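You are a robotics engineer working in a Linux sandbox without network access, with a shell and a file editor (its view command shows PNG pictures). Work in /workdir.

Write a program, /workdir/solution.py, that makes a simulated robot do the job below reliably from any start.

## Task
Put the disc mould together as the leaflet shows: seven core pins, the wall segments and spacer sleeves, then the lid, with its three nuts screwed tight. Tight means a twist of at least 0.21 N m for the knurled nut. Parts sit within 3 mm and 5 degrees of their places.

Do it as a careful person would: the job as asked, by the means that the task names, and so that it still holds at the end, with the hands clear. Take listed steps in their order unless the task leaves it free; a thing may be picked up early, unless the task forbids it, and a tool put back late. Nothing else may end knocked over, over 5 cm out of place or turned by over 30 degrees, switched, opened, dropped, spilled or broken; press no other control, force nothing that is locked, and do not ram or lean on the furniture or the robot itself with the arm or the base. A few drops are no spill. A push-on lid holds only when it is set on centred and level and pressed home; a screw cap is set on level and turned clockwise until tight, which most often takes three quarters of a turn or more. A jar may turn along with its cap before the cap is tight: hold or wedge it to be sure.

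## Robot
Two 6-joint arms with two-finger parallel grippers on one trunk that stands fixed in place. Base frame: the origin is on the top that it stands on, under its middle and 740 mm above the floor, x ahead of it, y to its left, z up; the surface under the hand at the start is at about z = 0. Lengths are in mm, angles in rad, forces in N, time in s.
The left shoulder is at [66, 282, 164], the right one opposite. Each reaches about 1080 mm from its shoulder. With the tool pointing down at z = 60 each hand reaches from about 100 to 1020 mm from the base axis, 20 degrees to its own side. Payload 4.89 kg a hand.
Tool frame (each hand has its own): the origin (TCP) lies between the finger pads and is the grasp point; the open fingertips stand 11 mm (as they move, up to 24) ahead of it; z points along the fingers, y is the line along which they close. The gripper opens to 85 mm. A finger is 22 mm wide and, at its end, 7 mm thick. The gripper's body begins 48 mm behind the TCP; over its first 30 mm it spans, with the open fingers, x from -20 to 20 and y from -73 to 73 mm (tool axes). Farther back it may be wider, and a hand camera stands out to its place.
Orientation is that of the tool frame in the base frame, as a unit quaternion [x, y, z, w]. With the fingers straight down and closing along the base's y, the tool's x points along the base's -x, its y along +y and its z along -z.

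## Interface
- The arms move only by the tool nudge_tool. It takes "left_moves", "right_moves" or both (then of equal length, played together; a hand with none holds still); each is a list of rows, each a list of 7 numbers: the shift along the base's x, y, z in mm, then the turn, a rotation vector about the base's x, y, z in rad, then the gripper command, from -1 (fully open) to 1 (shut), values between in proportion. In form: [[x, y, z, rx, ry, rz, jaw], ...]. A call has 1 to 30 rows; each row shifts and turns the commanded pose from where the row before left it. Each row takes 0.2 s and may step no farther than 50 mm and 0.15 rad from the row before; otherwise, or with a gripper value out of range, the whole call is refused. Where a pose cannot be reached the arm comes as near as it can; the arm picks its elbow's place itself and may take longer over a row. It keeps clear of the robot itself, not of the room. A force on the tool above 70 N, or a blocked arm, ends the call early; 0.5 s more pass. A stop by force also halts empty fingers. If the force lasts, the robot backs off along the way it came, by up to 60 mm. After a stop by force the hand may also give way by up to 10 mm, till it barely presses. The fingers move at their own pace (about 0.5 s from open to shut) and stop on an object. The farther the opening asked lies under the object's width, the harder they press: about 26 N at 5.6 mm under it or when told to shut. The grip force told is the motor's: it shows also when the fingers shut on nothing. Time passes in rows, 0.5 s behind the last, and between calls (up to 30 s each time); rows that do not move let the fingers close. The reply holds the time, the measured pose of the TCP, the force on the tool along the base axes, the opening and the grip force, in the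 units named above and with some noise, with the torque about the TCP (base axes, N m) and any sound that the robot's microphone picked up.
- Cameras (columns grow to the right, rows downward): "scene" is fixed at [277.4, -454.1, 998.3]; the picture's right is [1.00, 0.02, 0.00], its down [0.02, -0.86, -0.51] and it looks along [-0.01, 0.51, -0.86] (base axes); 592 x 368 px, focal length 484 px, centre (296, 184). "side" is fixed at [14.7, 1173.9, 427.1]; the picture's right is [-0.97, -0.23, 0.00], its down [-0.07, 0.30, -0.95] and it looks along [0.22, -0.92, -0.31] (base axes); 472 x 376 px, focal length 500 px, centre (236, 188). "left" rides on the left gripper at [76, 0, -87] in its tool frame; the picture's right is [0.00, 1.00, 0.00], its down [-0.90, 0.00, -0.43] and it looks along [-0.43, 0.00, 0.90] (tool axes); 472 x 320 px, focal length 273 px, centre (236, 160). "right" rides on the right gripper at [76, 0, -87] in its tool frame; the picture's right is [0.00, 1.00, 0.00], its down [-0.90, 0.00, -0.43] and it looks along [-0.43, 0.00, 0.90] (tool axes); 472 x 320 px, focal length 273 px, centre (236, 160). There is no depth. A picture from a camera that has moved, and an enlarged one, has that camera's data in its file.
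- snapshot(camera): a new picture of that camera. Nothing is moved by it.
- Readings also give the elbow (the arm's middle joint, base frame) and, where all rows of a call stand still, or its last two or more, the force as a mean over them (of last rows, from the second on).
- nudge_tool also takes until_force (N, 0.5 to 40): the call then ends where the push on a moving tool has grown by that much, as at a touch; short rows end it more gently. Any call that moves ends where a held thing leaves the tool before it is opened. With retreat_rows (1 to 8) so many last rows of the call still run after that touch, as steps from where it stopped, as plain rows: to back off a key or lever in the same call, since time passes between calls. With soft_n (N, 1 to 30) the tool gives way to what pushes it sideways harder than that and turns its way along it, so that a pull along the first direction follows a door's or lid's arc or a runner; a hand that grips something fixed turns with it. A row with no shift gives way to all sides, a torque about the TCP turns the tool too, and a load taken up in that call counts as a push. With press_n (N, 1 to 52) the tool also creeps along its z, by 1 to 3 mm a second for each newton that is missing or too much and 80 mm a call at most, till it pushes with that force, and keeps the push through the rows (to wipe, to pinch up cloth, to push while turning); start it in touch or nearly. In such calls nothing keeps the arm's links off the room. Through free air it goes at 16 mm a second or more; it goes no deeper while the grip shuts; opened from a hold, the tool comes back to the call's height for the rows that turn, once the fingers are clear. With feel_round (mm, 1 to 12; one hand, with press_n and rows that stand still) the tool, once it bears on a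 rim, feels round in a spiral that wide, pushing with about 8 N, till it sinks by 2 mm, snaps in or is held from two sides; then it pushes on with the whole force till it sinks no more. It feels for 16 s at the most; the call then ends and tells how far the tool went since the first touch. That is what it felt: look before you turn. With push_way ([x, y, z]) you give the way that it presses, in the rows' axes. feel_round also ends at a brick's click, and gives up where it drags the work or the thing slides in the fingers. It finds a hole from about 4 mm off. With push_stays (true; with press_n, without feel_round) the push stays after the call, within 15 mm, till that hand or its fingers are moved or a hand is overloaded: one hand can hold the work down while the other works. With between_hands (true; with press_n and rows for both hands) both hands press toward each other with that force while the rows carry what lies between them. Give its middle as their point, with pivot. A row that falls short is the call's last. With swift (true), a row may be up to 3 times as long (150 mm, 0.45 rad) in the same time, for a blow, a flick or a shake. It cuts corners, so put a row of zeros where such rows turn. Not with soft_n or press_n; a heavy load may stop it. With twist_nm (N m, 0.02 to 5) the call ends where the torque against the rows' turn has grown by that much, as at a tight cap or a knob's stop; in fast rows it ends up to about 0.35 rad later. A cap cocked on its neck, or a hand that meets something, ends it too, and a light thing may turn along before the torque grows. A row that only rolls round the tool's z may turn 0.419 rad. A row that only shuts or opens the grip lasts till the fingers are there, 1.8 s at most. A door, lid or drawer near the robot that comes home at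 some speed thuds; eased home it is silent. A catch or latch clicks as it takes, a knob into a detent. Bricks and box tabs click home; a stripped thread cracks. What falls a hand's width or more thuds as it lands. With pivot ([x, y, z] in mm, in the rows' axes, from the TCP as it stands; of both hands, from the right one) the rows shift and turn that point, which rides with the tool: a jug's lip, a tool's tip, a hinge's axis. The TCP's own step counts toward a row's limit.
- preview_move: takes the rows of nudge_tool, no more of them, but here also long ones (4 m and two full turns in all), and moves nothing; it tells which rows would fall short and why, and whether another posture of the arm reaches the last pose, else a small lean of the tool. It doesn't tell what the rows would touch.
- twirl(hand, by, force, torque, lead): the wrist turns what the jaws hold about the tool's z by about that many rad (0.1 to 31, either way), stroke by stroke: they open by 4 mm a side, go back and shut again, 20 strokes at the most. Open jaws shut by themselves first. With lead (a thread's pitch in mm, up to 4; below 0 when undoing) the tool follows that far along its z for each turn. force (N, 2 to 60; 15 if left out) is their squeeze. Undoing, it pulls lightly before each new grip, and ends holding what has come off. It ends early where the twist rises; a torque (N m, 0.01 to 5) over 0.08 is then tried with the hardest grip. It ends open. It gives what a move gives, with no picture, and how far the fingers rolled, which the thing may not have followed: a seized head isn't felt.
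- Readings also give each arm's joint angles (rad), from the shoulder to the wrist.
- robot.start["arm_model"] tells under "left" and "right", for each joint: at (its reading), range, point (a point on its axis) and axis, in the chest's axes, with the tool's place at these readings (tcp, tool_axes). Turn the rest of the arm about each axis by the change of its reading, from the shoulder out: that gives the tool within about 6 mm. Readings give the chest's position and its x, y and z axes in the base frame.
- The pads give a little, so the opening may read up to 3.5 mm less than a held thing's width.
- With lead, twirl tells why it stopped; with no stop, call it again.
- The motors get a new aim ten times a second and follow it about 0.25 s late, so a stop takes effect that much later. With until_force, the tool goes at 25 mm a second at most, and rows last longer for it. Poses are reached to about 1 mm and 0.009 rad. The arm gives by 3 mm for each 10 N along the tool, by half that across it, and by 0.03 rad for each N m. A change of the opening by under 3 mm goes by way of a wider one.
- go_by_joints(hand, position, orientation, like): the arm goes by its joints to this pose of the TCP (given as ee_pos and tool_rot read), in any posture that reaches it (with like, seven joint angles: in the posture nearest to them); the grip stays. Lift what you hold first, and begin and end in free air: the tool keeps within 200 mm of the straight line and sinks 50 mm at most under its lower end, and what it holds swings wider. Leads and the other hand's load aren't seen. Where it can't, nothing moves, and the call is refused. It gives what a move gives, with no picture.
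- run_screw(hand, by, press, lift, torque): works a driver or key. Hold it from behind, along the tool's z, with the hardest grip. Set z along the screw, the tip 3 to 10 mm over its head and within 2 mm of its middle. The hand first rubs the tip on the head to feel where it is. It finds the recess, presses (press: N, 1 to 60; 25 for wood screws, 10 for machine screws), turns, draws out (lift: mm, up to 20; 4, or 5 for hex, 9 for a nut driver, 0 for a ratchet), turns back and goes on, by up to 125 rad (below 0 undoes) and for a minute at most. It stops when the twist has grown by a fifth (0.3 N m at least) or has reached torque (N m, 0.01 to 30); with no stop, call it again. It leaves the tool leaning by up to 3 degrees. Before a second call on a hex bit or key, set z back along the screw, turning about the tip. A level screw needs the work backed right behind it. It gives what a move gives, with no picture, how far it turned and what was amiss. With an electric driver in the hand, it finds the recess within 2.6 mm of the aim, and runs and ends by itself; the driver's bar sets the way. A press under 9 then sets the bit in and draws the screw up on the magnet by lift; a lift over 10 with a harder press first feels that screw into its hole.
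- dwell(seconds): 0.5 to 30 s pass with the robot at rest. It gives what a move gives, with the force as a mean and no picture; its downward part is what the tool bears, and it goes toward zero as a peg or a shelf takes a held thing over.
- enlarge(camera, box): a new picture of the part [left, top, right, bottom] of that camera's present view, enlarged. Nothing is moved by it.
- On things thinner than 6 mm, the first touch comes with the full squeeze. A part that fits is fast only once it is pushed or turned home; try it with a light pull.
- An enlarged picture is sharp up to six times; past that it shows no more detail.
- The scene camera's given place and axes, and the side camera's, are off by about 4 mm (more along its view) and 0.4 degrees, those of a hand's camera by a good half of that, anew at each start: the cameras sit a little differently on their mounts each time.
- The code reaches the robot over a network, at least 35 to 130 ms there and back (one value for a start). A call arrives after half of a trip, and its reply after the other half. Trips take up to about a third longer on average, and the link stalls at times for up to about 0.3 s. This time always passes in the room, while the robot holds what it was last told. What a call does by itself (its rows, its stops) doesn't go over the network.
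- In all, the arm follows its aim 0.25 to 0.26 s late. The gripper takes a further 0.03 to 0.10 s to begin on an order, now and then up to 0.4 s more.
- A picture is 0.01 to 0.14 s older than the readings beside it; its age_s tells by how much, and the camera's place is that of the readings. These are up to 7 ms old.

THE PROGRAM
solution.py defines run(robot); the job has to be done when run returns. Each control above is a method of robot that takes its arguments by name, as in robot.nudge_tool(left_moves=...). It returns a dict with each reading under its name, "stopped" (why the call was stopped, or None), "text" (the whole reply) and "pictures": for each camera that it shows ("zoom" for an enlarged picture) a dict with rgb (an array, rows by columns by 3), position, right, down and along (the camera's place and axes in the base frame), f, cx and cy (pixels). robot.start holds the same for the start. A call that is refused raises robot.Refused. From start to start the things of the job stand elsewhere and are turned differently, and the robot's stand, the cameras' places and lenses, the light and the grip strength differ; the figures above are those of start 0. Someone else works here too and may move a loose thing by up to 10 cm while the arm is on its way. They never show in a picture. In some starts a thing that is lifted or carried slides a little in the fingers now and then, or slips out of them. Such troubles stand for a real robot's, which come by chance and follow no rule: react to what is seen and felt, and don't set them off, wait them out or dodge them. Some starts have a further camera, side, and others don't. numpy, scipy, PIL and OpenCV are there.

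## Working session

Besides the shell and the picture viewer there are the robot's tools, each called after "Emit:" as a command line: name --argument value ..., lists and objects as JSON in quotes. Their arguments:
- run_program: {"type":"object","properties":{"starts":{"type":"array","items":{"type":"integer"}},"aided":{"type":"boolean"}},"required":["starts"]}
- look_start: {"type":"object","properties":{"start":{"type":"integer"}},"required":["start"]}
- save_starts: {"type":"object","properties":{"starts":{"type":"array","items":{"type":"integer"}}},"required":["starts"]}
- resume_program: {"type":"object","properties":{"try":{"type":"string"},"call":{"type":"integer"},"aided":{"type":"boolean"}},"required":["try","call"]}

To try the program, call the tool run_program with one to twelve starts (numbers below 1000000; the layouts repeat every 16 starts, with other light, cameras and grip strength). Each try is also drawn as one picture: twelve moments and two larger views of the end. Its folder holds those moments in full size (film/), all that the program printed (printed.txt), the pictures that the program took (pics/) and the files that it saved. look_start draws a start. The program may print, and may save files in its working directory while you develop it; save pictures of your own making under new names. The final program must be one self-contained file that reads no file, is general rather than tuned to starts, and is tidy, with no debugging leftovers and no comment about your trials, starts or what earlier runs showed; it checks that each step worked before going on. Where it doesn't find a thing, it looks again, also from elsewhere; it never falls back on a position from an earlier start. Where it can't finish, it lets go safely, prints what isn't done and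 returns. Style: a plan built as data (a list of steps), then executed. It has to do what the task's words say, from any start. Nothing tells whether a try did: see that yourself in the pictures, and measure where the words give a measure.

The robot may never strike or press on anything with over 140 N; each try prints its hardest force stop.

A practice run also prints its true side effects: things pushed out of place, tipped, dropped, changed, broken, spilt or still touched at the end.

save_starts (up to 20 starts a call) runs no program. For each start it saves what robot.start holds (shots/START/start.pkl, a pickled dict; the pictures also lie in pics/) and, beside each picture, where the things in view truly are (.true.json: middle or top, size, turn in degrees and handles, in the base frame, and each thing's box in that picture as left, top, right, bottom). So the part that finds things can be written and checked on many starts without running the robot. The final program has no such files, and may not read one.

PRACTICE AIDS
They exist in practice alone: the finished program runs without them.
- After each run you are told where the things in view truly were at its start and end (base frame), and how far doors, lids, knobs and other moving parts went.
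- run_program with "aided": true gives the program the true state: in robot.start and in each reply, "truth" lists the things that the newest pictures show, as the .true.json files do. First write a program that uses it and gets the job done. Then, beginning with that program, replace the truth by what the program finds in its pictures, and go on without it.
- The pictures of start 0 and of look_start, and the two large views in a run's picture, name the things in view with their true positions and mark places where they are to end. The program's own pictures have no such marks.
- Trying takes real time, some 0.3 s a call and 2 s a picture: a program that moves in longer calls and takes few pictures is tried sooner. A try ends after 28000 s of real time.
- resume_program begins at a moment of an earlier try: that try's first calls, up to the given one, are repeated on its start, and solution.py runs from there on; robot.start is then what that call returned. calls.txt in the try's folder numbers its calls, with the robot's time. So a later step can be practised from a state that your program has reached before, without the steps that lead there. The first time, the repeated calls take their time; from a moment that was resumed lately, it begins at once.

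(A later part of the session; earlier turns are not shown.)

```bash
cd /workdir; cat src/40_find.py src/50_fit.py
```

```text
# ---------------------------------------------------------------- finding things on the bench

CELL = 3.0
MAP_XS, MAP_YS = np.arange(-120, 840, CELL), np.arange(-960, 960, CELL)
INSIDE = (-np.inf, 0)


def to_bolts(p):
    return np.min([to_cylinder(p, 6, 0, BOLT_TOP, polar(BOLT_PITCH, a + 60 * DEG)) for a in STUD_ANGLES], axis=0)


def to_leaflet_foot(p):
    return to_box(p, (0, -LEAFLET_HALF_WIDTH, 0), (25, LEAFLET_HALF_WIDTH, 9))


def to_leaflet_front(p):
    return np.maximum(to_leaflet_foot(p) - 20, p[..., 0] - 15) * (to_leaflet_foot(p) > 2)


@dataclass(eq=False)
class Look:
    """How a thing looks from above. Each layer names a colour, a height, a solid, and the
    range of distances from that solid's section at that height where the colour is expected."""
    kind: str
    layers: list
    yaws: tuple = (0.0,)


def degrees(stop, step):
    return np.arange(0, stop, step) * DEG


LOOKS = [
    Look("leaflet", [("pale", 3, to_leaflet_foot, INSIDE), ("bench", 1, to_leaflet_front, INSIDE)],
         degrees(91, 2) - 45 * DEG),
    Look("mould", [("pale", DISC_TOP, to_mould, INSIDE), ("not bench", PLATE_TOP, to_mould, INSIDE),
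                   ("bench", PLATE_TOP, to_mould, (3, 15)), ("pale", BOLT_TOP, to_bolts, INSIDE)], degrees(120, 3)),
    Look("rack", [("warm", RACK_TOP, to_rack, INSIDE), ("not warm", RACK_TOP, to_rack, (2, 10)),
                  ("bench", RACK_TOP, to_rack, (10, 25))], degrees(180, 2)),
    Look("lid", [("red", KNOB_TOP, to_lid, INSIDE), ("pale", LID_THICK, to_lid, INSIDE),
                 ("bench", LID_THICK, to_lid, (2, 12))], degrees(120, 3)),
    Look("segment", [("pale", WALL_HEIGHT, to_segment, INSIDE), ("not pale", WALL_HEIGHT, to_segment, (3, 12))],
         degrees(360, 3)),
    Look("nut", [("warm", NUT_HEIGHT, to_nut, INSIDE), ("not bench", NUT_HEIGHT, to_nut, INSIDE),
                 ("bench", NUT_HEIGHT, to_nut, (5, 13))]),
    Look("sleeve", [("not bench", 34, to_sleeve, INSIDE), ("dark", 26, to_sleeve, INSIDE), ("dark", 8, to_sleeve, INSIDE),
                    ("not dark", 19, to_sleeve, (7, 15)), ("bench", 19, to_sleeve, (8, 25))]),
]


SPOT_COLOURS = {"pin": "pale", "sleeve": "dark", "nut": "warm"}


@lru_cache(maxsize=None)
def kernels(look):
    """The cells of each layer of a look, at yaw 0."""
    reach = int(min(SOLIDS[look.kind][1], 230) / CELL) + 8
    marks = np.arange(-reach, reach + 1) * CELL
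    result = []
    for _, height, solid, (near, far) in look.layers:
        distance = solid(grid(marks, marks, [height - 0.5]))
        result.append(np.float32((near < distance) & (distance < far)).reshape(len(marks), -1))
    return result


def from_edge(bench, points):
    """How far inside the bench top's edges points lie."""
    return np.minimum(points[..., :2] - bench[0], bench[1] - points[..., :2]).min(-1)


class Maps:
    """What a set of views shows on level planes over the bench, leaving out the robot and known things."""

    def __init__(self, views, known=()):
        self.views = views
        self.free = [np.float32(1 - (view.robot_mask | view.things_mask(known))) for view in views]
        self.layers = {}

    def flatten(self, view, image, height):
        cell_to_base = np.array([[0, CELL, MAP_XS[0]], [CELL, 0, MAP_YS[0]], [0, 0, height], [0, 0, 1]])
        to_camera = inverse(view.camera)[:3] @ cell_to_base
        flat = cv2.warpPerspective(image, view.lens @ to_camera, (len(MAP_YS), len(MAP_XS)),
                                   flags=cv2.INTER_LINEAR | cv2.WARP_INVERSE_MAP)
        depth = to_camera[2, 0] * np.arange(len(MAP_YS)) + to_camera[2, 1] * np.arange(len(MAP_XS))[:, None]
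        return flat * (depth + to_camera[2, 2] > 0)

    def votes(self, colour, height):
        """For each cell of a level: how many views show it in a colour, and how many show it at all."""
        pairs = list(zip(self.views, self.free))
        return (sum(self.flatten(view, np.float32(view.colours[colour]) * free, height) for view, free in pairs),
                sum(self.flatten(view, free, height) for view, free in pairs))

    def layer(self, colour, height):
        if (colour, height) not in self.layers:
            total, count = self.votes(colour, height)
            unseen = 0.5 if colour in ("bench", "not pale", "not warm", "not dark") else 0.1
            self.layers[colour, height] = (total + 0.05 * unseen) / (count + 0.05)
        return self.layers[colour, height]

    def bench(self):
        """The lowest and highest x and y of the bench top."""
        green = cv2.morphologyEx(np.uint8(self.layer("bench", 0) > 0.6), cv2.MORPH_OPEN, np.ones((7, 7)))
        return np.percentile(np.argwhere(green), [0.1, 99.9], axis=0) * CELL + (MAP_XS[0], MAP_YS[0])

    def scores(self, look):
        """For each cell, the best fit of a look there (0 to 1) and its yaw."""
        shape = (len(MAP_XS), len(MAP_YS))
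        spectra = [fft.rfft2(np.float32(self.layer(colour, height))) for colour, height, *_ in look.layers]
        best, best_yaw = np.zeros((2, *shape))
        for yaw in look.yaws:
            score = 1.0
            for spectrum, kernel in zip(spectra, kernels(look)):
                reach = len(kernel) // 2
                kernel = cv2.warpAffine(kernel, cv2.getRotationMatrix2D((reach, reach), yaw / DEG, 1), kernel.shape)
                fit = fft.irfft2(spectrum * np.conj(fft.rfft2(kernel / kernel.sum(), shape)), shape)
                score = score * np.roll(fit, (reach, reach), (0, 1))
            best_yaw[score > best] = yaw
            best = np.maximum(best, score)
        return best ** (1 / len(look.layers)), best_yaw

    def find(self, kind, count, bench):
        """The best separate matches of a kind on the bench, as (score, thing)."""
        found = []
        for look in (look for look in LOOKS if look.kind == kind):
            score, yaw = self.scores(look)
            for i, j in np.argwhere((score == cv2.dilate(score, np.ones((7, 7)))) & (score > 0.3)):
                thing = Thing(kind, flat_pose(MAP_XS[i], MAP_YS[j], 0, yaw[i, j]))
                if from_edge(bench, thing.middle) > 22:
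                    found.append((score[i, j], thing))
        kept = []
        for score, thing in sorted(found, key=lambda match: -match[0]):
            if len(kept) < count and all(other.distance(thing.middle) > 8 for _, other in kept):
                kept.append((score, thing))
        return kept

    def spots(self, kind, bench):
        """Points over the bench where the views agree on a small patch of a kind's colour, as (score, point)."""
        heights = np.arange(-30, 105, CELL)
        volume = np.dstack([np.float32(total / (count + 0.5)) ** 3
                            for total, count in (self.votes(SPOT_COLOURS[kind], height) for height in heights)])
        score = ndimage.gaussian_filter(volume, 7 / CELL) - 1.5 * ndimage.gaussian_filter(volume, np.array([20, 20, 7]) / CELL)
        peaks = np.argwhere((score == ndimage.maximum_filter(score, 9)) & (score > 0.01))
        points = peaks * CELL + (MAP_XS[0], MAP_YS[0], heights[0])
        return sorted(((score[tuple(peak)], point) for peak, point in zip(peaks, points)
                       if from_edge(bench, point) > 0 and -15 < point[2] < 90), key=lambda spot: -spot[0])


# ---------------------------------------------------------------- measuring things by their edges

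def rim(radius, z, faces, centre=(0, 0, 0), half_arc=np.pi):
    """Edge samples on a circle; `faces` are the (outward, upward) normals of the two faces that meet there.
    Each sample has four rows: its place, the edge's direction and the two normals."""
    count = int(np.clip(radius * half_arc / 1.2, 24, 100 * half_arc / np.pi + 20))
    angles = ((np.arange(count) + 0.5) / count * 2 - 1) * half_arc
    normals = [polar(outward, angles, upward) for outward, upward in faces]
    return np.stack([polar(radius, angles, z) + centre, polar(1, angles + np.pi / 2), *normals], 1)


def straight(start, end, normal, count=12):
    points = np.linspace(start, end, count + 2)[1:-1]
    rows = (points, unit(points[1] - points[0]), normal, normal)
    return np.stack(np.broadcast_arrays(*rows), 1)


TOP, FOOT, MOUTH = ((0, 1), (1, 0)), ((0, -1), (1, 0)), ((0, 1), (0, 1))
LOWER_END, SIDE = ((0, -1), (0, -1)), ((1, 0), (1, 0))
HOLES = [np.zeros(3), *polar(HOLE_PITCH, HOLE_ANGLES)]
STUDS = list(polar(STUD_PITCH, STUD_ANGLES))
EDGES = {kind: np.concatenate(edges) for kind, edges in {
    "pin": [rim(PIN_FLAT_R, PIN_LENGTH, ((0, 1), (0.9, 0.4))), rim(PIN_FLAT_R, 0, ((0, -1), (0.9, -0.4))),
            rim(PIN_R, PIN_TAPER, SIDE), rim(PIN_R, PIN_LENGTH - PIN_TAPER, SIDE)],
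    "sleeve": [rim(SLEEVE_R, SLEEVE_HEIGHT, TOP), rim(SLEEVE_BORE_R, SLEEVE_HEIGHT, MOUTH),
               rim(SLEEVE_R, 0, FOOT), rim(SLEEVE_BORE_R, 0, LOWER_END)],
    "nut": [rim(NUT_R - 0.3, NUT_HEIGHT, TOP), rim(NUT_BORE_R, NUT_HEIGHT, MOUTH), rim(NUT_R - 0.3, NUT_COLLAR_HEIGHT, FOOT),
            rim(NUT_COLLAR_R, 0, FOOT), rim(NUT_BORE_R, 0, LOWER_END)],
    "segment": [*(rim(radius, WALL_HEIGHT, MOUTH, half_arc=WALL_HALF_ARC) for radius in WALL_R),
                *(straight(*polar(np.array(WALL_R), side * WALL_HALF_ARC, WALL_HEIGHT), UP) for side in (-1, 1))],
    "lid": [rim(LID_R, LID_THICK, MOUTH), *(rim(LID_HOLE_R, LID_THICK, MOUTH, hole) for hole in HOLES[1:]),
            *(rim(EAR_HOLE_R, LID_THICK, MOUTH, stud) for stud in STUDS)],
    "mould": [rim(DISC_R, DISC_TOP, MOUTH), *(rim(HOLE_R, DISC_TOP, MOUTH, hole) for hole in HOLES)],
}.items()}
# A small part's apparent size tells its distance to about this many mm only.
DEPTH_DOUBT = {"pin": 3.0, "sleeve": 3.0, "nut": 2.0}
FLANKS = {"pin": (PIN_R, PIN_TAPER, PIN_LENGTH - PIN_TAPER), "sleeve": (SLEEVE_R, 0, SLEEVE_HEIGHT),
          "nut": (NUT_R, NUT_COLLAR_HEIGHT, NUT_HEIGHT)}


def visible_edges(view, kind, T, room):
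    """The places and directions, in a thing's own frame, of the edge samples that a view can show."""
    eye = apply(inverse(T), view.camera[:3, 3])
    edges = EDGES[kind]
    if kind in FLANKS:
        radius, foot, top = FLANKS[kind]
        aside = np.arccos(min(radius / np.hypot(*eye[:2]), 1))
        count = int((top - foot) * length(unit(eye)[:2]) / 1.2) + 2
        for angle in np.arctan2(eye[1], eye[0]) + np.array([-aside, aside]):
            edges = np.concatenate([edges, straight(*polar(radius, angle, np.array([foot, top])), unit(eye), count)])
    sight = unit(eye - edges[:, 0])
    facing = np.einsum("ijk,ik->ij", edges[:, 2:], sight).max(1) > 0.05
    on_rays = (edges[:, None, 0] + np.arange(5, 75, 3)[:, None] * sight[:, None]).reshape(-1, 3)
    blocked = np.minimum(SOLIDS[kind][0](on_rays) + 1, room.to_things(apply(T, on_rays), horizon=5))
    points = apply(T, edges[:, 0])
    shown = facing & (blocked.reshape(len(edges), -1).min(1) > 0.3) & view.shows(points, 4)
    columns, rows = np.round(view.project(points[shown])).astype(int).T
    shown[shown] = view.robot_mask[rows, columns] == 0
    return edges[shown, 0], edges[shown, 1]


def sample(image, pixels):
    return cv2.remap(image, np.float32(pixels), None, cv2.INTER_LINEAR)


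@lru_cache(maxsize=16)
def edge_map(view, blur):
    """The gradient tensor with all clear edges made equally strong, and blurred."""
    strength = view.gradients[..., :1] + view.gradients[..., 2:] + FAINT_EDGE ** 2
    return cv2.GaussianBlur(view.gradients / strength, (0, 0), blur)


def across(tensor, normals):
    """The part of a gradient tensor (xx, xy, yy) that lies along the given directions."""
    x, y = normals[..., 0], normals[..., 1]
    return tensor[..., 0] * x * x + 2 * tensor[..., 1] * x * y + tensor[..., 2] * y * y


class EdgeFit:
    """Fits a thing's edges to pictures. relative(view, change) gives the thing's pose in the camera's
    frame for a list of changes; `spread` is how large each change is expected to be."""

    def __init__(self, kind, views, room, relative, spread):
        self.kind, self.views, self.room, self.relative = kind, views, room, relative
        self.spread = np.array(spread, float)
        self.change = np.zeros(len(spread))
        self.promise = self.support = 0.0

    def samples(self, view):
        """Visible edge samples with their pixels, their normals in the picture and their pixels per mm."""
        T = view.camera @ self.relative(view, self.change)
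        points, directions = visible_edges(view, self.kind, T, self.room)
        pixels = view.project(apply(T, points))
        along = unit(view.project(apply(T, points + 0.1 * directions)) - pixels)
        return points, pixels, along[:, ::-1] * (1, -1), view.lens[0, 0] / length(apply(T, points) - view.camera[:3, 3])

    def search(self, ranges, blur=0.4):
        """Try every combination of the given values of the changes; edges count up to about `blur` mm off."""
        changes = np.stack(np.meshgrid(*ranges), -1).reshape(-1, len(ranges))
        score = np.zeros(len(changes))
        for view in self.views:
            points, _, normals, scale = self.samples(view)
            if len(points) >= 10:
                base, *nudged = [apply(self.relative(view, self.change + step), points)
                                 for step in (0, *np.eye(len(ranges)) / 1e3)]
                local = np.float32(base) + np.tensordot(np.float32(changes), np.float32((nudged - base) * 1e3), 1)
                pixels = np.float32(view.lens[:2, 2]) + np.float32(view.lens[0, 0]) * local[..., :2] / local[..., 2:]
                seen, normals = sample(edge_map(view, round(2 * blur * scale.mean() + 0.5) / 2), pixels), np.float32(normals)
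                score += (across(seen, normals) - 0.7 * across(seen, normals[:, ::-1] * np.float32((1, -1)))).mean(1)
        unlikely = ((changes / np.maximum(self.spread, 1e-6)) ** 2).sum(1)
        score *= 1 - 0.02 * np.minimum(unlikely, 12)
        self.change, self.promise = self.change + changes[np.argmax(score)], score.max()
        return self

    def match(self, view, reach):
        """For each sample, the likeliest edge within `reach` mm of it, and how clear that edge is."""
        points, pixels, normals, scale = self.samples(view)
        if len(points) == 0:
            return points, pixels, normals, scale, scale
        shares = np.linspace(-1, 1, 41)
        offsets = np.maximum(reach * scale, 1.5)[:, None] * shares
        seen = sample(view.gradients, pixels[:, None] + offsets[..., None] * normals[:, None])
        strength = np.sqrt(np.maximum(across(seen, normals[:, None]), 0))
        clear = strength ** 2 / (seen[..., 0] + seen[..., 2] + FAINT_EDGE ** 2)
        peaks = (strength > np.roll(strength, 1, 1)) & (strength >= np.roll(strength, -1, 1)) & (np.abs(shares) < 1)
        best = np.arange(len(points)), np.argmax(peaks * clear * strength ** 0.3 * (1 - 0.6 * shares ** 2), 1)
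        return points, pixels + offsets[best][:, None] * normals, normals, scale, (peaks * clear)[best]

    def refine(self, reaches=(1.5, 1.0, 0.6, 0.6)):
        for reach in reaches:
            matches = [self.match(view, reach) for view in self.views]

            def misses(change):
                return np.concatenate([
                    ((view.project(points, inverse(self.relative(view, change))) - found) * normals).sum(1) / scale
                    for view, (points, found, normals, scale, _) in zip(self.views, matches)])

            clear = np.concatenate([match[-1] for match in matches])
            if len(clear) < 10:
                return self

            def residuals(scaled):
                miss = misses(scaled * self.spread) / (0.3 * reach)
                return np.r_[np.sign(miss) * np.sqrt(clear * np.log1p(miss ** 2)), scaled]

            self.change = least_squares(residuals, self.change / np.maximum(self.spread, 1e-6), max_nfev=15).x * self.spread
            self.support = float(np.mean(clear * (np.abs(misses(self.change)) < 0.5)))
        return self


def changed(change):
    """The pose for a shift and a rotation vector."""
    return pose(change[:3], turn(change[3:6]))


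def fit_pose(view, kind, T, room, frame, spread, ranges):
    """A thing's pose as a view shows it, and the share of its edges that bear it out.
    The pose may differ from T by the given shifts and turns, taken in `frame`."""
    sight = unit(Thing(kind, T).middle - view.camera[:3, 3])

    def moved(change):
        return frame @ changed(change) @ inverse(frame) @ T

    def relative(_, change):
        return inverse(view.camera) @ shifted(moved(change), change[6] * sight)

    fit = EdgeFit(kind, [view], room, relative, (*spread, DEPTH_DOUBT.get(kind, 0.5)))
    fit.search((*ranges, 0)).refine()
    return moved(fit.change), fit.support


def span(extent, step):
    return np.arange(-round(extent / step), round(extent / step) + 1) * step


def fit_resting(view, thing, room, slack=12.0):
    """Measure a thing that rests near where it was last seen."""
    turns = thing.kind in ("segment", "lid", "mould") or thing.fallen
    spread = (slack / 2, slack / 2, 0, 0, 0, 3 * DEG * turns)
    ranges = (span(slack, 1), span(slack, 1), 0, 0, 0, span(5 * DEG * turns, DEG))
    return fit_pose(view, thing.kind, thing.pose, room.without(thing), pose(thing.middle), spread, ranges)


def fit_freely(views, kind, point, room):
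    """A small part's pose, whichever way it lies at a point, and its support in the views."""
    parts = Room(room.wall, room.all(*BULK))

    def fit_around(T, frame, spread, obstacles=room):
        def relative(view, change):
            return inverse(view.camera) @ frame @ changed(change) @ inverse(frame) @ T

        return EdgeFit(kind, views, obstacles, relative, spread)

    def result(fit):
        return views[0].camera @ fit.relative(views[0], fit.change)

    def possible(T, slack):
        """Whether the part is clear of other things; it may stand on a stud or in a hole, or lean in one."""
        bulk = apply_to_spheres(T, BULK[kind])
        return parts.gaps(bulk).min() > -slack and (not Thing(kind, T).fallen or np.sort(room.gaps(bulk))[1] > -slack)

    guesses = [lying_pose(kind, point, heading, tilt) for tilt in degrees(181 if kind == "nut" else 91, 10)
               for heading in around(max(1, round(30 * np.sin(tilt))))]
    fits = [fit_around(T, T @ pose(MIDDLE[kind]), (20, 20, 40, 0.2, 0.2, 0), Room(np.inf))
            .search((span(15, 3), span(15, 3), span(MIDDLE[kind][2] + 6, 3), 0, 0, 0), blur=1.2) for T in guesses]
    found = [(None, 0.0)]
    for fit in sorted((fit for fit in fits if possible(result(fit), 7)), key=lambda fit: -fit.promise)[:10]:
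        fit.room = room
        fit.search((*[span(3, 1)] * 3, *[span(7.5 * DEG, 2.5 * DEG)] * 2, 0), blur=0.5).refine((1.5, 1, 1, 0.8))
        T = settled(kind, result(fit))
        middle = apply(T, MIDDLE[kind])
        if middle[2] < middle_height(kind, tilt_of(T)) + 1:
            # It lies on the bench: fit it there, so that its shadow cannot draw it down.
            fit = fit_around(T, pose(middle), (5, 5, 0, 0, 0, 0.2))
            T = result(fit.search((span(4, 1), span(4, 1), 0, 0, 0, span(4 * DEG, 2 * DEG))).refine((1.5, 1, 0.8)))
        if possible(T, 3):
            found.append((T, fit.support))
    return max(found, key=lambda option: option[1])


def fit_camera(views, mould, room):
    """From several views of the bare disc: the error in the camera's mount, the mould's pose, the support."""
    others = room.without(mould)
    singles = [fit_pose(view, "mould", mould.pose, others, mould.pose, (8, 8, 5, 0.01, 0.01, 3 * DEG),
                        (span(16, 1.5), span(16, 1.5), span(8, 4), 0, 0, span(4.5 * DEG, 1.5 * DEG))) for view in views]
    views, poses = zip(*[(view, T) for view, (T, support) in zip(views, singles) if support > 0.45] or [(views[0], mould.pose)])

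    def relative(view, change):
        return inverse(view.camera @ changed(change)) @ mould.pose @ flat_pose(change[6], change[7], 0, change[8])

    fit = EdgeFit("mould", views, others, relative, (4, 4, 4, 0.007, 0.007, 0.007, 10, 10, 0.1))
    points = EDGES["mould"][::10, 0]

    def residuals(scaled):
        gaps = [view.project(points, inverse(relative(view, scaled * fit.spread))) - view.project(apply(T, points))
                for view, T in zip(views, poses)]
        return np.r_[np.ravel(gaps), scaled]

    fit.change = least_squares(residuals, fit.change, loss="soft_l1").x * fit.spread
    fit.refine()
    change = fit.change
    return changed(change), mould.pose @ flat_pose(change[6], change[7], 0, change[8]), fit.support * (len(views) >= 3)
```

```bash
cd /workdir; cat src/60_grasp.py
```

```text
# ---------------------------------------------------------------- choosing grasps

PAD_HALF = 11.0
STANDOFF = 80.0      # the hand looks at a part from this far back
LIFT = 25.0          # a part is lifted straight up by at least this much before it is carried off
LEAST_GAP = 1.0
ENOUGH_GAP = 8.0
RELEASE_SLACK = 4.5
FINGER_LEVEL = {"pin": 33.0, "segment": 18.0, "sleeve": 18.0, "lid": 17.0, "nut": 4.0}
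# For a part that leans or lies: where along its axis it may be pinched, and how far under the axis
# the fingertips may reach, each with a cost.
PINCH_STATIONS = {"pin": (36, 27, 18), "sleeve": (24, 18, 12), "nut": (11, 17.5)}
PINCH_DEPTHS = {"pin": ((9, 0), (4.4, 1)), "sleeve": ((7.5, 0),), "nut": ((11, 0),)}
LEANS = np.array([0, -15, 15, -30, 30, -45, 45, -60]) * DEG
PARKS = [(155 * DEG, 400), (155 * DEG, 620), (105 * DEG, 400), (50 * DEG, 400)]


@dataclass
class Hold:
    """Where the pads take a part: over which point, at which yaw of the tool, down to which level."""
    point: np.ndarray
    yaw: float
    level: float
    width: float
    cost: float = 0.0

    def tool(self, lean):
        axes = tool_down(self.yaw, lean)
        pad = np.r_[self.point[:2], self.level + PAD_HALF * (np.cos(lean) + abs(np.sin(lean)))]
        return pose(pad - (finger_reach(self.width) - PAD_HALF) * axes[:, 2], axes)


@dataclass
class Grasp:
    arm: Arm
    park: tuple
    in_hand: np.ndarray
    width: float
    opening: float
    cost: float

    def tool(self, part_pose):
        return part_pose @ inverse(self.in_hand)


def backed_off(T, distance):
    return shifted(T, -distance * T[:3, 2])


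def park_pose(arm, park):
    bearing, radius = park
    return arm.kinematics.tool([-arm.kinematics.side * bearing, radius, 380, 0, 0, 0])


def ease_cost(gap):
    """Nothing for a roomy fit, more for a tight one, endless for none."""
    return np.inf if gap < 0 else 3 * max(0.0, 1 - gap / ENOUGH_GAP) ** 2


def stands_straight(part):
    return part.kind in SMALL_PARTS and tilt_of(part.pose) < DEG


def holds(part):
    """The ways to take a part."""
    kind, T = part.kind, part.pose
    level, width = T[2, 3] + FINGER_LEVEL[kind], GRIP_WIDTH[kind]
    if kind == "segment":
        return [Hold(apply(T, polar(np.mean(WALL_R), angle)), yaw_of(T) + angle + way, level, width, 3 * abs(angle))
                for angle in np.array([-14, 14, -19, 19, -26, 26]) * DEG for way in (-np.pi / 2, np.pi / 2)]
    if kind == "lid" or stands_straight(part):
        return [Hold(T[:3, 3], yaw, level, width) for yaw in around(24)]
    if tilt_of(T) > 179 * DEG:
        return [Hold(T[:3, 3] + polar(aside, yaw), yaw, part.middle[2] - NUT_HEIGHT / 2 + 1.5, width)
                for yaw in yaw_of(T) + around(12) for aside in (-3.5, 3.5)]
    yaws = heading_of(T) + around(2)
    sideways = [Hold(point, yaw, max(point[2] - depth, 1.5), width, cost)
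                for point in apply(T, np.outer(PINCH_STATIONS[kind], UP)) for yaw in yaws for depth, cost in PINCH_DEPTHS[kind]]
    endwise = [Hold(part.middle + polar(aside, yaw), yaw, max(part.middle[2] - 5, 1.5), 2 * MIDDLE[kind][2], 1.0)
               for yaw in yaws + np.pi / 2 for aside in (0, -7.5, 7.5)]
    return sideways + endwise * bool(abs(T[2, 2]) < 0.1)


def pose_cost(arm, park, room, T, opening, rise):
    """How awkward it is to work at T: to come and go along the fingers, and to rise from there."""
    cost, other_at = 0.0, park_pose(arm.other, park)
    for pose_there in (T, backed_off(T, 25), backed_off(T, STANDOFF), shifted(T, UP * rise)):
        hand = apply_to_spheres(pose_there, hand_spheres(opening))
        gap = min(arm.room_gap(pose_there, opening, room) - LEAST_GAP, arm.robot_gap(pose_there, hand, other_at) / 3)
        cost = max(cost, ease_cost(gap))
        if cost == np.inf:
            break
    return cost + 0.1 * abs(arm.kinematics.stance(T)[5])


def hover_height(goal):
    """How far over its goal a part is brought before it is lowered."""
    return STUD_TOP + 14 - goal[2, 3]


def release_opening(width):
    return round(width + 2 * RELEASE_SLACK)


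def variants(kind, goal):
    """The poses of a part that all fill the same place."""
    return [goal @ flat_pose(0, 0, 0, yaw) for yaw in around({"segment": 1, "lid": 3}.get(kind, 24))]


def within_wrist(in_hand, goals):
    """Those goals at which the fingers point down, close about level, and keep the camera off the bench."""
    tools = np.reshape(goals, (-1, 4, 4)) @ inverse(in_hand)
    return [goal for goal, T in zip(goals, tools) if T[2, 2] < -0.4 and abs(T[2, 1]) < 0.3 and T[2, 0] > -0.78]


def best_goal(grasp, room, goals):
    """The handiest of the goals for a part in this grasp, as (cost, goal)."""
    opening = release_opening(grasp.width)
    options = [(pose_cost(grasp.arm, grasp.park, room, grasp.tool(goal), opening, hover_height(goal)), goal)
               for goal in within_wrist(grasp.in_hand, goals)]
    return min([(np.inf, None)] + options, key=lambda option: option[0])


def plan_grasps(arms, active, room, part, goals):
    """The grasps of a part that can also set it down at one of the goals, the handiest first."""
    others = room.without(part)
    for park in PARKS:
        found = []
        for lean, arm in product(LEANS, arms):
            least_cost = (4 if lean < 0 else 6) * abs(lean) * (0.2 if part.fallen else 1)
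            if sum(grasp.cost < least_cost + 3 * part.fallen for grasp in found) >= 4:
                break
            setting = None
            for hold in holds(part):
                tool = hold.tool(lean)
                in_hand = inverse(tool) @ part.pose
                if setting == np.inf and stands_straight(part) or not within_wrist(in_hand, goals):
                    continue
                openings = [round(hold.width + 2 * slack) for slack in (9, RELEASE_SLACK)]
                taking, opening = min((pose_cost(arm, park, room, tool, opening, LIFT) + 0.3 * rank, opening)
                                      for rank, opening in enumerate(openings))
                grasp = Grasp(arm, park, in_hand, hold.width, opening, least_cost + hold.cost + taking + 0.8 * (arm is not active))
                if taking < np.inf and (setting is None or not stands_straight(part)):
                    setting, _ = best_goal(grasp, others, goals)
                if taking < np.inf and setting < np.inf:
                    found.append(replace(grasp, cost=grasp.cost + setting))
        yield from sorted(found, key=lambda grasp: grasp.cost)


def free_spot(arm, room):
    """A roomy point on the bench at a handy distance from an arm."""
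    points = grid(np.arange(280, room.wall - 150, 20), np.arange(-700, 701, 20), [20])
    roomy = np.minimum(room.to_things(points, horizon=150), from_edge(room.bench, points) - 100)
    handy = -0.3 * np.abs(length(points - arm.kinematics.foot) - 500) - 0.02 * np.abs(points[:, 1])
    return points[np.argmax(roomy + handy)] * (1, 1, 0)


def can_stand_up(arms, room, part, standing):
    """Whether a lying part can be taken in a way that turns it upright."""
    return any(pose_cost(arm, PARKS[0], room, hold.tool(lean), round(hold.width + 18), LIFT) < np.inf
               for hold, lean in product(holds(part), LEANS) if within_wrist(inverse(hold.tool(lean)) @ part.pose, standing)
               for arm in arms)


def resting_places(arms, room, kind):
    """Sets of goals on the free bench: first where the part stands, then where it lies ready to be stood up."""
    spots = [free_spot(arm, room) for arm in arms]
    for spot in spots:
        standing = [lying_pose(kind, spot + UP * MIDDLE[kind][2], heading, tilt)
                    for heading in around(12) for tilt in ((0, np.pi) if kind in ("pin", "sleeve") else (0,))]
        yield standing
    for spot in spots if kind in SMALL_PARTS else ():
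        lying = [lying_pose(kind, spot + UP * GRIP_WIDTH[kind] / 2, heading, np.pi / 2) for heading in around(12)]
        yield [T @ flat_pose(0, 0, 0, spin) for T in lying if can_stand_up(arms, room, Thing(kind, T), standing)
               for spin in around(12)]
```

```bash
cd /workdir; cat src/70_job.py
```

```text
# ---------------------------------------------------------------- the job

STOCK = {"leaflet": 1, "mould": 1, "rack": 1, "lid": 1, "segment": 3, "nut": 3, "sleeve": 3, "pin": 7}
LEAST_SCORE = {"leaflet": 0.78, "mould": 0.84, "rack": 0.72, "lid": 0.65, "segment": 0.74, "nut": 0.66, "sleeve": 0.68}
LEAST_SUPPORT = 0.42
SEATS = {"pin": [pose(hole + UP * HOLE_FLOOR) for hole in HOLES],
         "segment": [flat_pose(0, 0, PLATE_TOP, angle) for angle in STUD_ANGLES],
         "sleeve": [pose(stud + UP * PLATE_TOP) for stud in STUDS],
         "lid": [pose(UP * LID_SEAT)],
         "nut": [pose(stud + UP * NUT_ON_THREAD) for stud in STUDS]}
# How far over its seat a part first meets the mould.
ENTRY = {"pin": DISC_TOP - HOLE_FLOOR, "segment": WALL_HEIGHT, "sleeve": STUD_TOP - PLATE_TOP,
         "lid": STUD_TOP - LID_SEAT, "nut": STUD_TOP - NUT_ON_THREAD}
SEATING_FORCE = {"pin": 8, "segment": 10, "sleeve": 8, "lid": 10, "nut": 5}
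# A part that seems no higher than this over its seat is on it.
SEATED = {"pin": 6.0, "segment": 4.0, "sleeve": 6.0, "lid": 3.0, "nut": 3.0}
# N m. A nut is run down until it bears, then tried with each twist until the pads hold one; 0.21 is asked for.
BEARING_TWIST, TIGHT_TWISTS = 0.15, (0.33, 0.26, 0.235)
# Survey stations for the left arm, mirrored for the right: x, y, z, yaw, lean.
STATIONS = [(330, 90, 480, 90, -10), (330, 300, 480, 90, -10), (330, 510, 480, 90, -10),
            (380, 560, 420, 170, 0), (380, 150, 420, 170, 0)]
MORE_STATIONS = [(520, 300, 440, 20, 0), (520, 620, 440, 20, 0), (200, 720, 400, 230, 0), (200, 120, 400, 130, 0)]
# Views of the disc for calibration: distance, roll, lean, how far aside the disc is.
DISC_VIEWS = [(270, -130, 0, 50), (185, -65, 0, 0), (190, 0, -20, 0), (185, 65, 0, 0), (270, 130, 0, -50)]


class Job:
    def __init__(self, robot):
        self.robot = robot
        self.room = Room(find_wall(robot.start["pictures"]["scene"]) - 15, [Thing("unseen", np.eye(4))])
        self.arms = left, right = [Arm(robot, name, self.room) for name in ("left", "right")]
        left.other, right.other = right, left
        self.active = right
        self.grasp = None
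        self.lost = None
        self.mould_poses = {}
        self.survey_views = []

    def use(self, arm, park=PARKS[0]):
        """Make room for one arm by parking the other."""
        if row_size(arm.other.aim, park_pose(arm.other, park)) > 0.2:
            arm.other.travel(park_pose(arm.other, park))
        self.active = arm

    def seat(self, arm, kind, slot):
        """A part's place, by the mould's pose as this arm's own camera measured it."""
        return self.mould_poses[arm] @ SEATS[kind][slot]

    # ---- finding

    def tour(self, arm, poses, points=None):
        """A picture from each of these poses that the arm can get to."""
        self.use(arm)
        arm.opening = FULL_OPENING
        for T in poses:
            with suppress(NoWay):
                arm.travel(T)
                yield arm, arm.view(points)

    def stations_around(self, arm, point, distance):
        """Free poses from which to see a point, one from each of three sides where there is room."""
        stations = []
        for side in (-120, 0, 120):
            poses = (arm.viewpoint(point, distance, (side + aside) * DEG, lean * DEG)
                     for lean in (10, -10) for aside in (0, -35, 35))
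            stations += islice((T for T in poses if pose_cost(arm, PARKS[0], self.room, T, FULL_OPENING, 0) < 1), 1)
        return stations

    def look_around(self, point, distance, points=None):
        arm = max((self.active, self.active.other), key=lambda arm: len(self.stations_around(arm, point, distance)))
        return list(self.tour(arm, self.stations_around(arm, point, distance), points))

    def survey(self, stations):
        views = []
        for arm in (self.active, self.active.other):
            side = -arm.kinematics.side
            views += self.tour(arm, [pose((x, side * y, z), tool_down(side * yaw * DEG, lean * DEG))
                                     for x, y, z, yaw, lean in stations])
        return views

    def missing(self):
        return [kind for kind, count in STOCK.items() if len(self.room.all(kind)) < count]

    def identify(self, views, kinds=STOCK):
        """Add to the room those missing things that the views show standing."""
        views = [replace(view, camera=view.tool @ CAMERA_MOUNT @ arm.camera_fix) for arm, view in views]
        if self.room.bench is None:
            self.room.bench = Maps(views).bench()
        for kind in kinds:
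            if kind in self.missing():
                known = self.room.without(*self.room.all("unseen")).things
                for score, thing in Maps(views, known).find(kind, STOCK[kind] - len(self.room.all(kind)), self.room.bench):
                    if score > LEAST_SCORE[kind]:
                        self.room.things.append(thing)
                        if kind == "rack":
                            self.room.things += [Thing("pin", thing.pose @ pose((RACK_PITCH * i, 0, RACK_FLOOR)))
                                                 for i in range(-3, 4)]

    def find_everything(self):
        """Look over the whole bench."""
        for arm in self.arms:
            if arm.aim[2, 3] < 375:
                arm.slide(shifted(arm.aim, UP * (380 - arm.aim[2, 3])), 1)
        for stations in (STATIONS, MORE_STATIONS):
            self.survey_views += self.survey(stations)
            self.room.things[:] = self.room.all("unseen")
            self.identify(self.survey_views)
            if not self.missing():
                break
        if {"leaflet", "mould", "rack"} & set(self.missing()):
            raise Trouble(f"did not find: {', '.join(self.missing())}")
        self.room.forget(*self.room.all("unseen"))

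    def calibrate(self):
        """Measure the mould closely with each hand's camera, and with it that camera's mount."""
        mould = self.room.all("mould")[0]
        middle = apply(mould.pose, UP * DISC_TOP)
        for arm in (self.active, self.active.other):
            self.use(arm)
            arm.camera_fix, views = np.eye(4), []
            for distance, roll, lean, aside in DISC_VIEWS:
                T = arm.viewpoint(middle, distance, roll * DEG, lean * DEG)
                with suppress(NoWay):
                    arm.travel(shifted(T, aside * T[:3, 1]))
                    views.append(arm.view(middle + polar(DISC_R + 14, around(8))))
            if len(views) < 3:
                raise Trouble(f"the {arm.name} arm cannot look at the mould")
            arm.camera_fix, self.mould_poses[arm], support = fit_camera(views, mould, self.room)
            if support < 0.5:
                raise Trouble(f"the {arm.name} camera does not show the mould's disc clearly")
            mould.pose = self.mould_poses[arm]
        self.room.things[:] = [mould] + self.room.all("leaflet")
        self.identify(self.survey_views)

    def leads(self, views, kind, near, scope):
        """The likeliest points at which the views show a small part, favouring those within `scope` of a point."""
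        known = [replace(thing, kind="rack tabs") if (kind, thing.kind) == ("pin", "rack") else thing
                 for thing in self.room.things]
        spots = Maps([view for _, view in views], known).spots(kind, self.room.bench)
        spots.sort(key=lambda spot: -spot[0] / (1 + (length((spot[1] - near)[:2]) / scope) ** 2))
        return [np.maximum(point, (-np.inf, -np.inf, 9)) for _, point in spots[:3]]

    def locate(self, kind, point):
        """Look at a point from three sides; if a small part is there, add it to the room as it lies."""
        views = [view for _, view in self.look_around(point, 220, point + 55 * BALL)]
        if len(views) > 1:
            T, support = fit_freely(views, kind, point, self.room)
            if support > LEAST_SUPPORT:
                self.room.things.append(Thing(kind, T, just_found=True))

    def search(self, kind, near):
        """Look for a missing part, first around a point, then over the whole bench."""
        count, tried = len(self.room.all(kind)), []
        for stations in (None, STATIONS + MORE_STATIONS):
            views = self.survey(stations) if stations else self.look_around(np.r_[near[:2], 10], 380)
            if views and kind not in SMALL_PARTS:
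                self.identify(views, [kind])
            elif views:
                for point in self.leads(views, kind, near, 600 if stations else 100) + [near]:
                    if len(self.room.all(kind)) == count and all(length(point - other) > 10 for other in tried):
                        self.locate(kind, point)
                        tried.append(point)
            if len(self.room.all(kind)) > count:
                break

    def measure(self, arm, part):
        """Look closely at a loose part and correct its pose."""
        found, support = fit_resting(arm.view(surroundings(part.kind, part.pose)), part, self.room)
        if support > LEAST_SUPPORT:
            part.pose = found
        elif not part.just_found:
            raise Lost(part, "is not where it was seen")

    def measure_in_hand(self, arm):
        """Look at how the held part lies between the fingers; it may have slid down or tipped."""
        kind = arm.held.kind
        view = arm.view(surroundings(kind, arm.pose @ arm.in_hand))
        frame = pose(apply(view.tool, UP * 12), tool_down(np.arctan2(-view.tool[0, 1], view.tool[1, 1])))
        tip, spin = np.array({"segment": (2, 0.6), "lid": (1.5, 1.5)}.get(kind, (0.7, 0))) * DEG
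        found, support = fit_pose(view, kind, view.tool @ arm.in_hand, self.room, frame, (0.8, 0.4, 2, 0.3 * DEG, tip, spin),
                                  (span(4, 1), 0, span(8, 1) + 5, 0, span(6 * DEG, 2 * DEG), span(2 * spin, DEG)))
        if support > LEAST_SUPPORT:
            arm.in_hand = inverse(view.tool) @ found

    def is_seated(self, arm, part, seat):
        """Look at a part that was set on its seat; unless it is plainly down, look from other sides too."""
        free = 0.5 * DEG * (part.kind not in SMALL_PARTS)
        points, seen = surroundings(part.kind, shifted(seat, 6 * UP)), []
        for _, view in chain([(arm, arm.view(points))], self.tour(arm, self.stations_around(arm, points.mean(0), 220), points)):
            found, support = fit_pose(view, part.kind, seat, self.room.without(part), seat, (0.5, 0.5, 12, free, free, free),
                                      (span(1, 1), span(1, 1), span(14, 1) + 10, 0, 0, 0))
            if support > LEAST_SUPPORT:
                seen.append(found[2, 3] - seat[2, 3])
                if np.median(seen) < SEATED[part.kind]:
                    part.pose = seat
                    return True
        if not seen:
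            raise Lost(part, "is not on its seat")
        part.pose = shifted(seat, UP * np.median(seen))
        return False

    # ---- handling

    def pick(self, part, goals):
        """Take a part up in a way that lets it be set down at one of the goals. False if there is none."""
        for grasp in islice(plan_grasps(self.arms, self.active, self.room, part, goals), 12):
            arm = grasp.arm
            with suppress(NoWay):
                self.use(arm, grasp.park)
                arm.opening = grasp.opening
                arm.travel(backed_off(grasp.tool(part.pose), STANDOFF))
                self.measure(arm, part)
                T = grasp.tool(part.pose)
                if (pose_cost(arm, grasp.park, self.room, T, grasp.opening, LIFT) < np.inf
                        and arm.reaches([backed_off(T, 40), T, shifted(T, UP * LIFT)])):
                    self.close_on(arm, T, part, grasp.width)
                    miss = inverse(arm.tool) @ T
                    miss = pose(miss[:3, 3] * (1, 0, 1), turn(turn_between(np.eye(4), miss) * (0, 1, 0)))
                    self.grasp, part.just_found = grasp, False
                    arm.held, arm.in_hand, arm.grip_width = part, miss @ grasp.in_hand, grasp.width
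                    self.room.forget(part)
                    if not arm.slide_to_first([shifted(arm.aim, UP * height) for height in (65, 45)], 0.4):
                        arm.slide(shifted(arm.aim, UP * LIFT), 0.4)
                    return True
        return False

    def close_on(self, arm, T, part, width):
        """Go in along the fingers and shut them; back out if they meet something or find nothing."""
        start, opening = arm.aim, arm.opening
        arm.slide(backed_off(T, 48), 0.3)
        touched = any(arm.creep(arm.corrected(backed_off(T, gap)), 6) for gap in (20, 0))
        if not touched or length(arm.tool[:3, 3] - T[:3, 3]) < 2:
            arm.set_opening(0)
            if abs(arm.width - width) < 2.5:
                return
            arm.set_opening(opening)
        arm.slide(start)
        raise Lost(part, "was not between the fingers")

    def carry_over(self, goals):
        """Carry the held part to above the handiest of the goals, and give that goal."""
        arm = self.active
        _, goal = best_goal(replace(self.grasp, in_hand=arm.in_hand), self.room, goals)
        if goal is None:
            raise NoWay(f"no room to set the {arm.held.kind} down")
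        arm.travel(shifted(goal @ inverse(arm.in_hand), UP * hover_height(goal)))
        return goal

    def lower(self, arm, goal):
        """Lower the held part onto its seat, feeling for the way in where it catches. True once it is there."""
        kind = arm.held.kind
        T = goal @ inverse(arm.in_hand)
        if not any(arm.creep(arm.corrected(shifted(T, UP * (ENTRY[kind] + gap))), 5) for gap in (9, 6, 3)):
            arm.creep(arm.corrected(shifted(T, -3 * UP)), SEATING_FORCE[kind], 3)
        if arm.tool[2, 3] - T[2, 3] > SEATED[kind]:
            arm.feel_in(SEATING_FORCE[kind])
        return arm.tool[2, 3] - T[2, 3] < SEATED[kind]

    def let_go(self, arm):
        """Open the fingers where the held part is, and back off."""
        part, arm.held = arm.held, None
        part.pose = arm.tool @ arm.in_hand
        if part.kind in SMALL_PARTS:
            part.pose = settled(part.kind, part.pose)
        self.room.things.append(part)
        arm.set_opening(release_opening(arm.grip_width))
        arm.slide(backed_off(arm.aim, STANDOFF))

    def put_down(self):
        """Set the held part down on a free spot or, failing that, on what is under it."""
        arm, part = self.active, self.active.held
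        for goals in resting_places((arm, arm.other), self.room, part.kind):
            with suppress(NoWay):
                goal = self.carry_over(goals)
                arm.creep(shifted(goal @ inverse(arm.in_hand), 12 * UP), 5)
                break
        any(arm.creep(shifted(arm.aim, -45 * UP), 3, 1.5) for _ in range(10))
        self.let_go(arm)

    def move_aside(self, part):
        """Move a part to a free spot, standing if that can be done. False if it cannot be taken."""
        arms = sorted(self.arms, key=lambda arm: length(arm.kinematics.foot - part.middle))
        if not any(self.pick(part, goals) for goals in resting_places(arms, self.room.without(part), part.kind)):
            return False
        self.put_down()
        return True

    def fetch(self, kind, seat):
        """Take up a loose part for a seat. A fallen one is stood up first; where there is no way to
        take any, one of them, or else a neighbour, is moved to a free spot."""
        for _ in range(5):
            if not self.room.loose(kind):
                self.search(kind, seat[:3, 3])
            if not self.room.loose(kind):
                raise Gone(f"did not find a loose {kind}")
            parts = sorted(self.room.loose(kind), key=lambda part: length(part.middle - seat[:3, 3]))
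            if any(self.move_aside(part) for part in parts if part.fallen):
                continue
            if any(self.pick(part, variants(kind, seat)) for part in parts if not part.fallen):
                return
            neighbours = sorted((other for other in self.room.loose(*BULK) if other not in parts),
                                key=lambda other: other.distance(parts[0].middle))
            if not any(self.move_aside(part) for part in [part for part in parts if not part.fallen] + neighbours[:2]):
                break
        raise NoWay(f"found no way to take a {kind}")

    def insert(self, kind, slot):
        """Fetch a part, lower it onto its seat, let go and see that it is there."""
        self.fetch(kind, self.seat(self.active, kind, slot))
        arm, part = self.active, self.active.held
        for _ in range(3):
            goal = self.carry_over(variants(kind, self.seat(arm, kind, slot)))
            self.measure_in_hand(arm)
            if self.lower(arm, goal):
                break
            arm.slide(shifted(arm.aim, UP * (ENTRY[kind] + 5)), 0.3)
        else:
            raise Trouble(f"the {kind} does not go in")
        self.let_go(arm)
        if not self.is_seated(arm, part, goal):
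            raise Trouble(f"the {kind} stands off its seat")
        return part

    def occupant(self, kind, slot):
        """The part that is known to be on a seat, if any is."""
        seated = Thing(kind, self.seat(self.active, kind, slot))
        for part in self.room.all(kind):
            offset = part.middle - seated.middle
            if (part.placed or part.just_found) and not part.fallen and length(offset[:2]) < 4 and offset[2] < SEATED[kind]:
                return part
        return None

    def fit_part(self, kind, slot):
        """See to it that a part is on its seat."""
        part = self.occupant(kind, slot) or self.insert(kind, slot)
        part.placed = True
        return part

    def tighten(self, slot):
        """Run a nut down its stud and tighten it. One that bound on the way down is first turned back."""
        nut, arm = self.fit_part("nut", slot), self.active
        seat = self.mould_poses[arm] @ pose(STUDS[slot] + UP * NUT_SEAT)
        bearing = arm.kinematics.stance(pose(seat[:3, 3], tool_down()))[0]
        hold = Hold(seat[:3, 3], bearing, nut.pose[2, 3] + FINGER_LEVEL["nut"] + 1, GRIP_WIDTH["nut"])
        T = hold.tool(0)
        self.use(arm)
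        arm.opening = release_opening(hold.width)
        arm.travel(backed_off(T, STANDOFF))
        arm.view()
        self.close_on(arm, T, nut, hold.width)
        if nut.bound:
            arm.twirl(by=-2 * np.pi, lead=-NUT_LEAD)
        bears = any(arm.twirl(by=31, lead=NUT_LEAD, torque=BEARING_TWIST) for _ in range(4))
        twist = next((twist for twist in TIGHT_TWISTS if bears and arm.twirl(by=1.5, torque=twist)), None)
        arm.slide(backed_off(arm.aim, STANDOFF))
        down = self.is_seated(arm, nut, seat)
        nut.bound = bool(twist) and not down
        if not (twist and down):
            raise Trouble("the nut is not tight on the lid")
        print(f"nut {slot + 1} is down and holds a twist of {twist} N m")

    def recover(self):
        """After trouble: put down what is held, draw back, and find what was lost."""
        arm = self.active
        if arm.held:
            self.put_down()
        elif arm.aim[2, 3] < 130:
            arm.slide_to_first([backed_off(arm.aim, STANDOFF), shifted(arm.aim, UP * STANDOFF), backed_off(arm.aim, 40)])
        if self.lost:
            part, self.lost = self.lost, None
            self.room.forget(part)
            self.search(part.kind, part.middle)

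    def withdraw(self):
        """Take the hands clear of the work."""
        self.lost = None
        self.recover()
        self.active.travel(park_pose(self.active, PARKS[0]))


@dataclass
class Step:
    aim: str
    action: callable
    arguments: tuple = ()
    tries: int = 7


PLAN = [Step("find the parts", Job.find_everything, tries=2),
        Step("measure the mould", Job.calibrate, tries=2),
        *(Step(f"fit {kind} {slot + 1}", Job.fit_part, (kind, slot))
          for kind in ("pin", "segment", "sleeve", "lid") for slot in range(STOCK[kind])),
        *(step for slot in range(STOCK["nut"]) for step in (Step(f"put nut {slot + 1} on", Job.fit_part, ("nut", slot)),
                                                            Step(f"tighten nut {slot + 1}", Job.tighten, (slot,))))]
WITHDRAW = Step("take the hands clear", Job.withdraw, tries=3)


def carry_out(job, step):
    """Try a step until it has worked; False if it has not."""
    for attempt in range(step.tries):
        try:
            if attempt:
                job.recover()
            step.action(job, *step.arguments)
            return True
        except (Trouble, job.robot.Refused) as trouble:
            print(f"{step.aim}: {trouble}")
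            if isinstance(trouble, Lost):
                job.lost = trouble.part
            if isinstance(trouble, Gone):
                break
    return False


def run(robot):
    job = Job(robot)
    steps = list(PLAN)
    while steps and carry_out(job, steps[0]):
        steps.pop(0)
    if not carry_out(job, WITHDRAW):
        steps.append(WITHDRAW)
    print("Not done: " + ", ".join(step.aim for step in steps) if steps else "The mould is together and its nuts are tight.")
```

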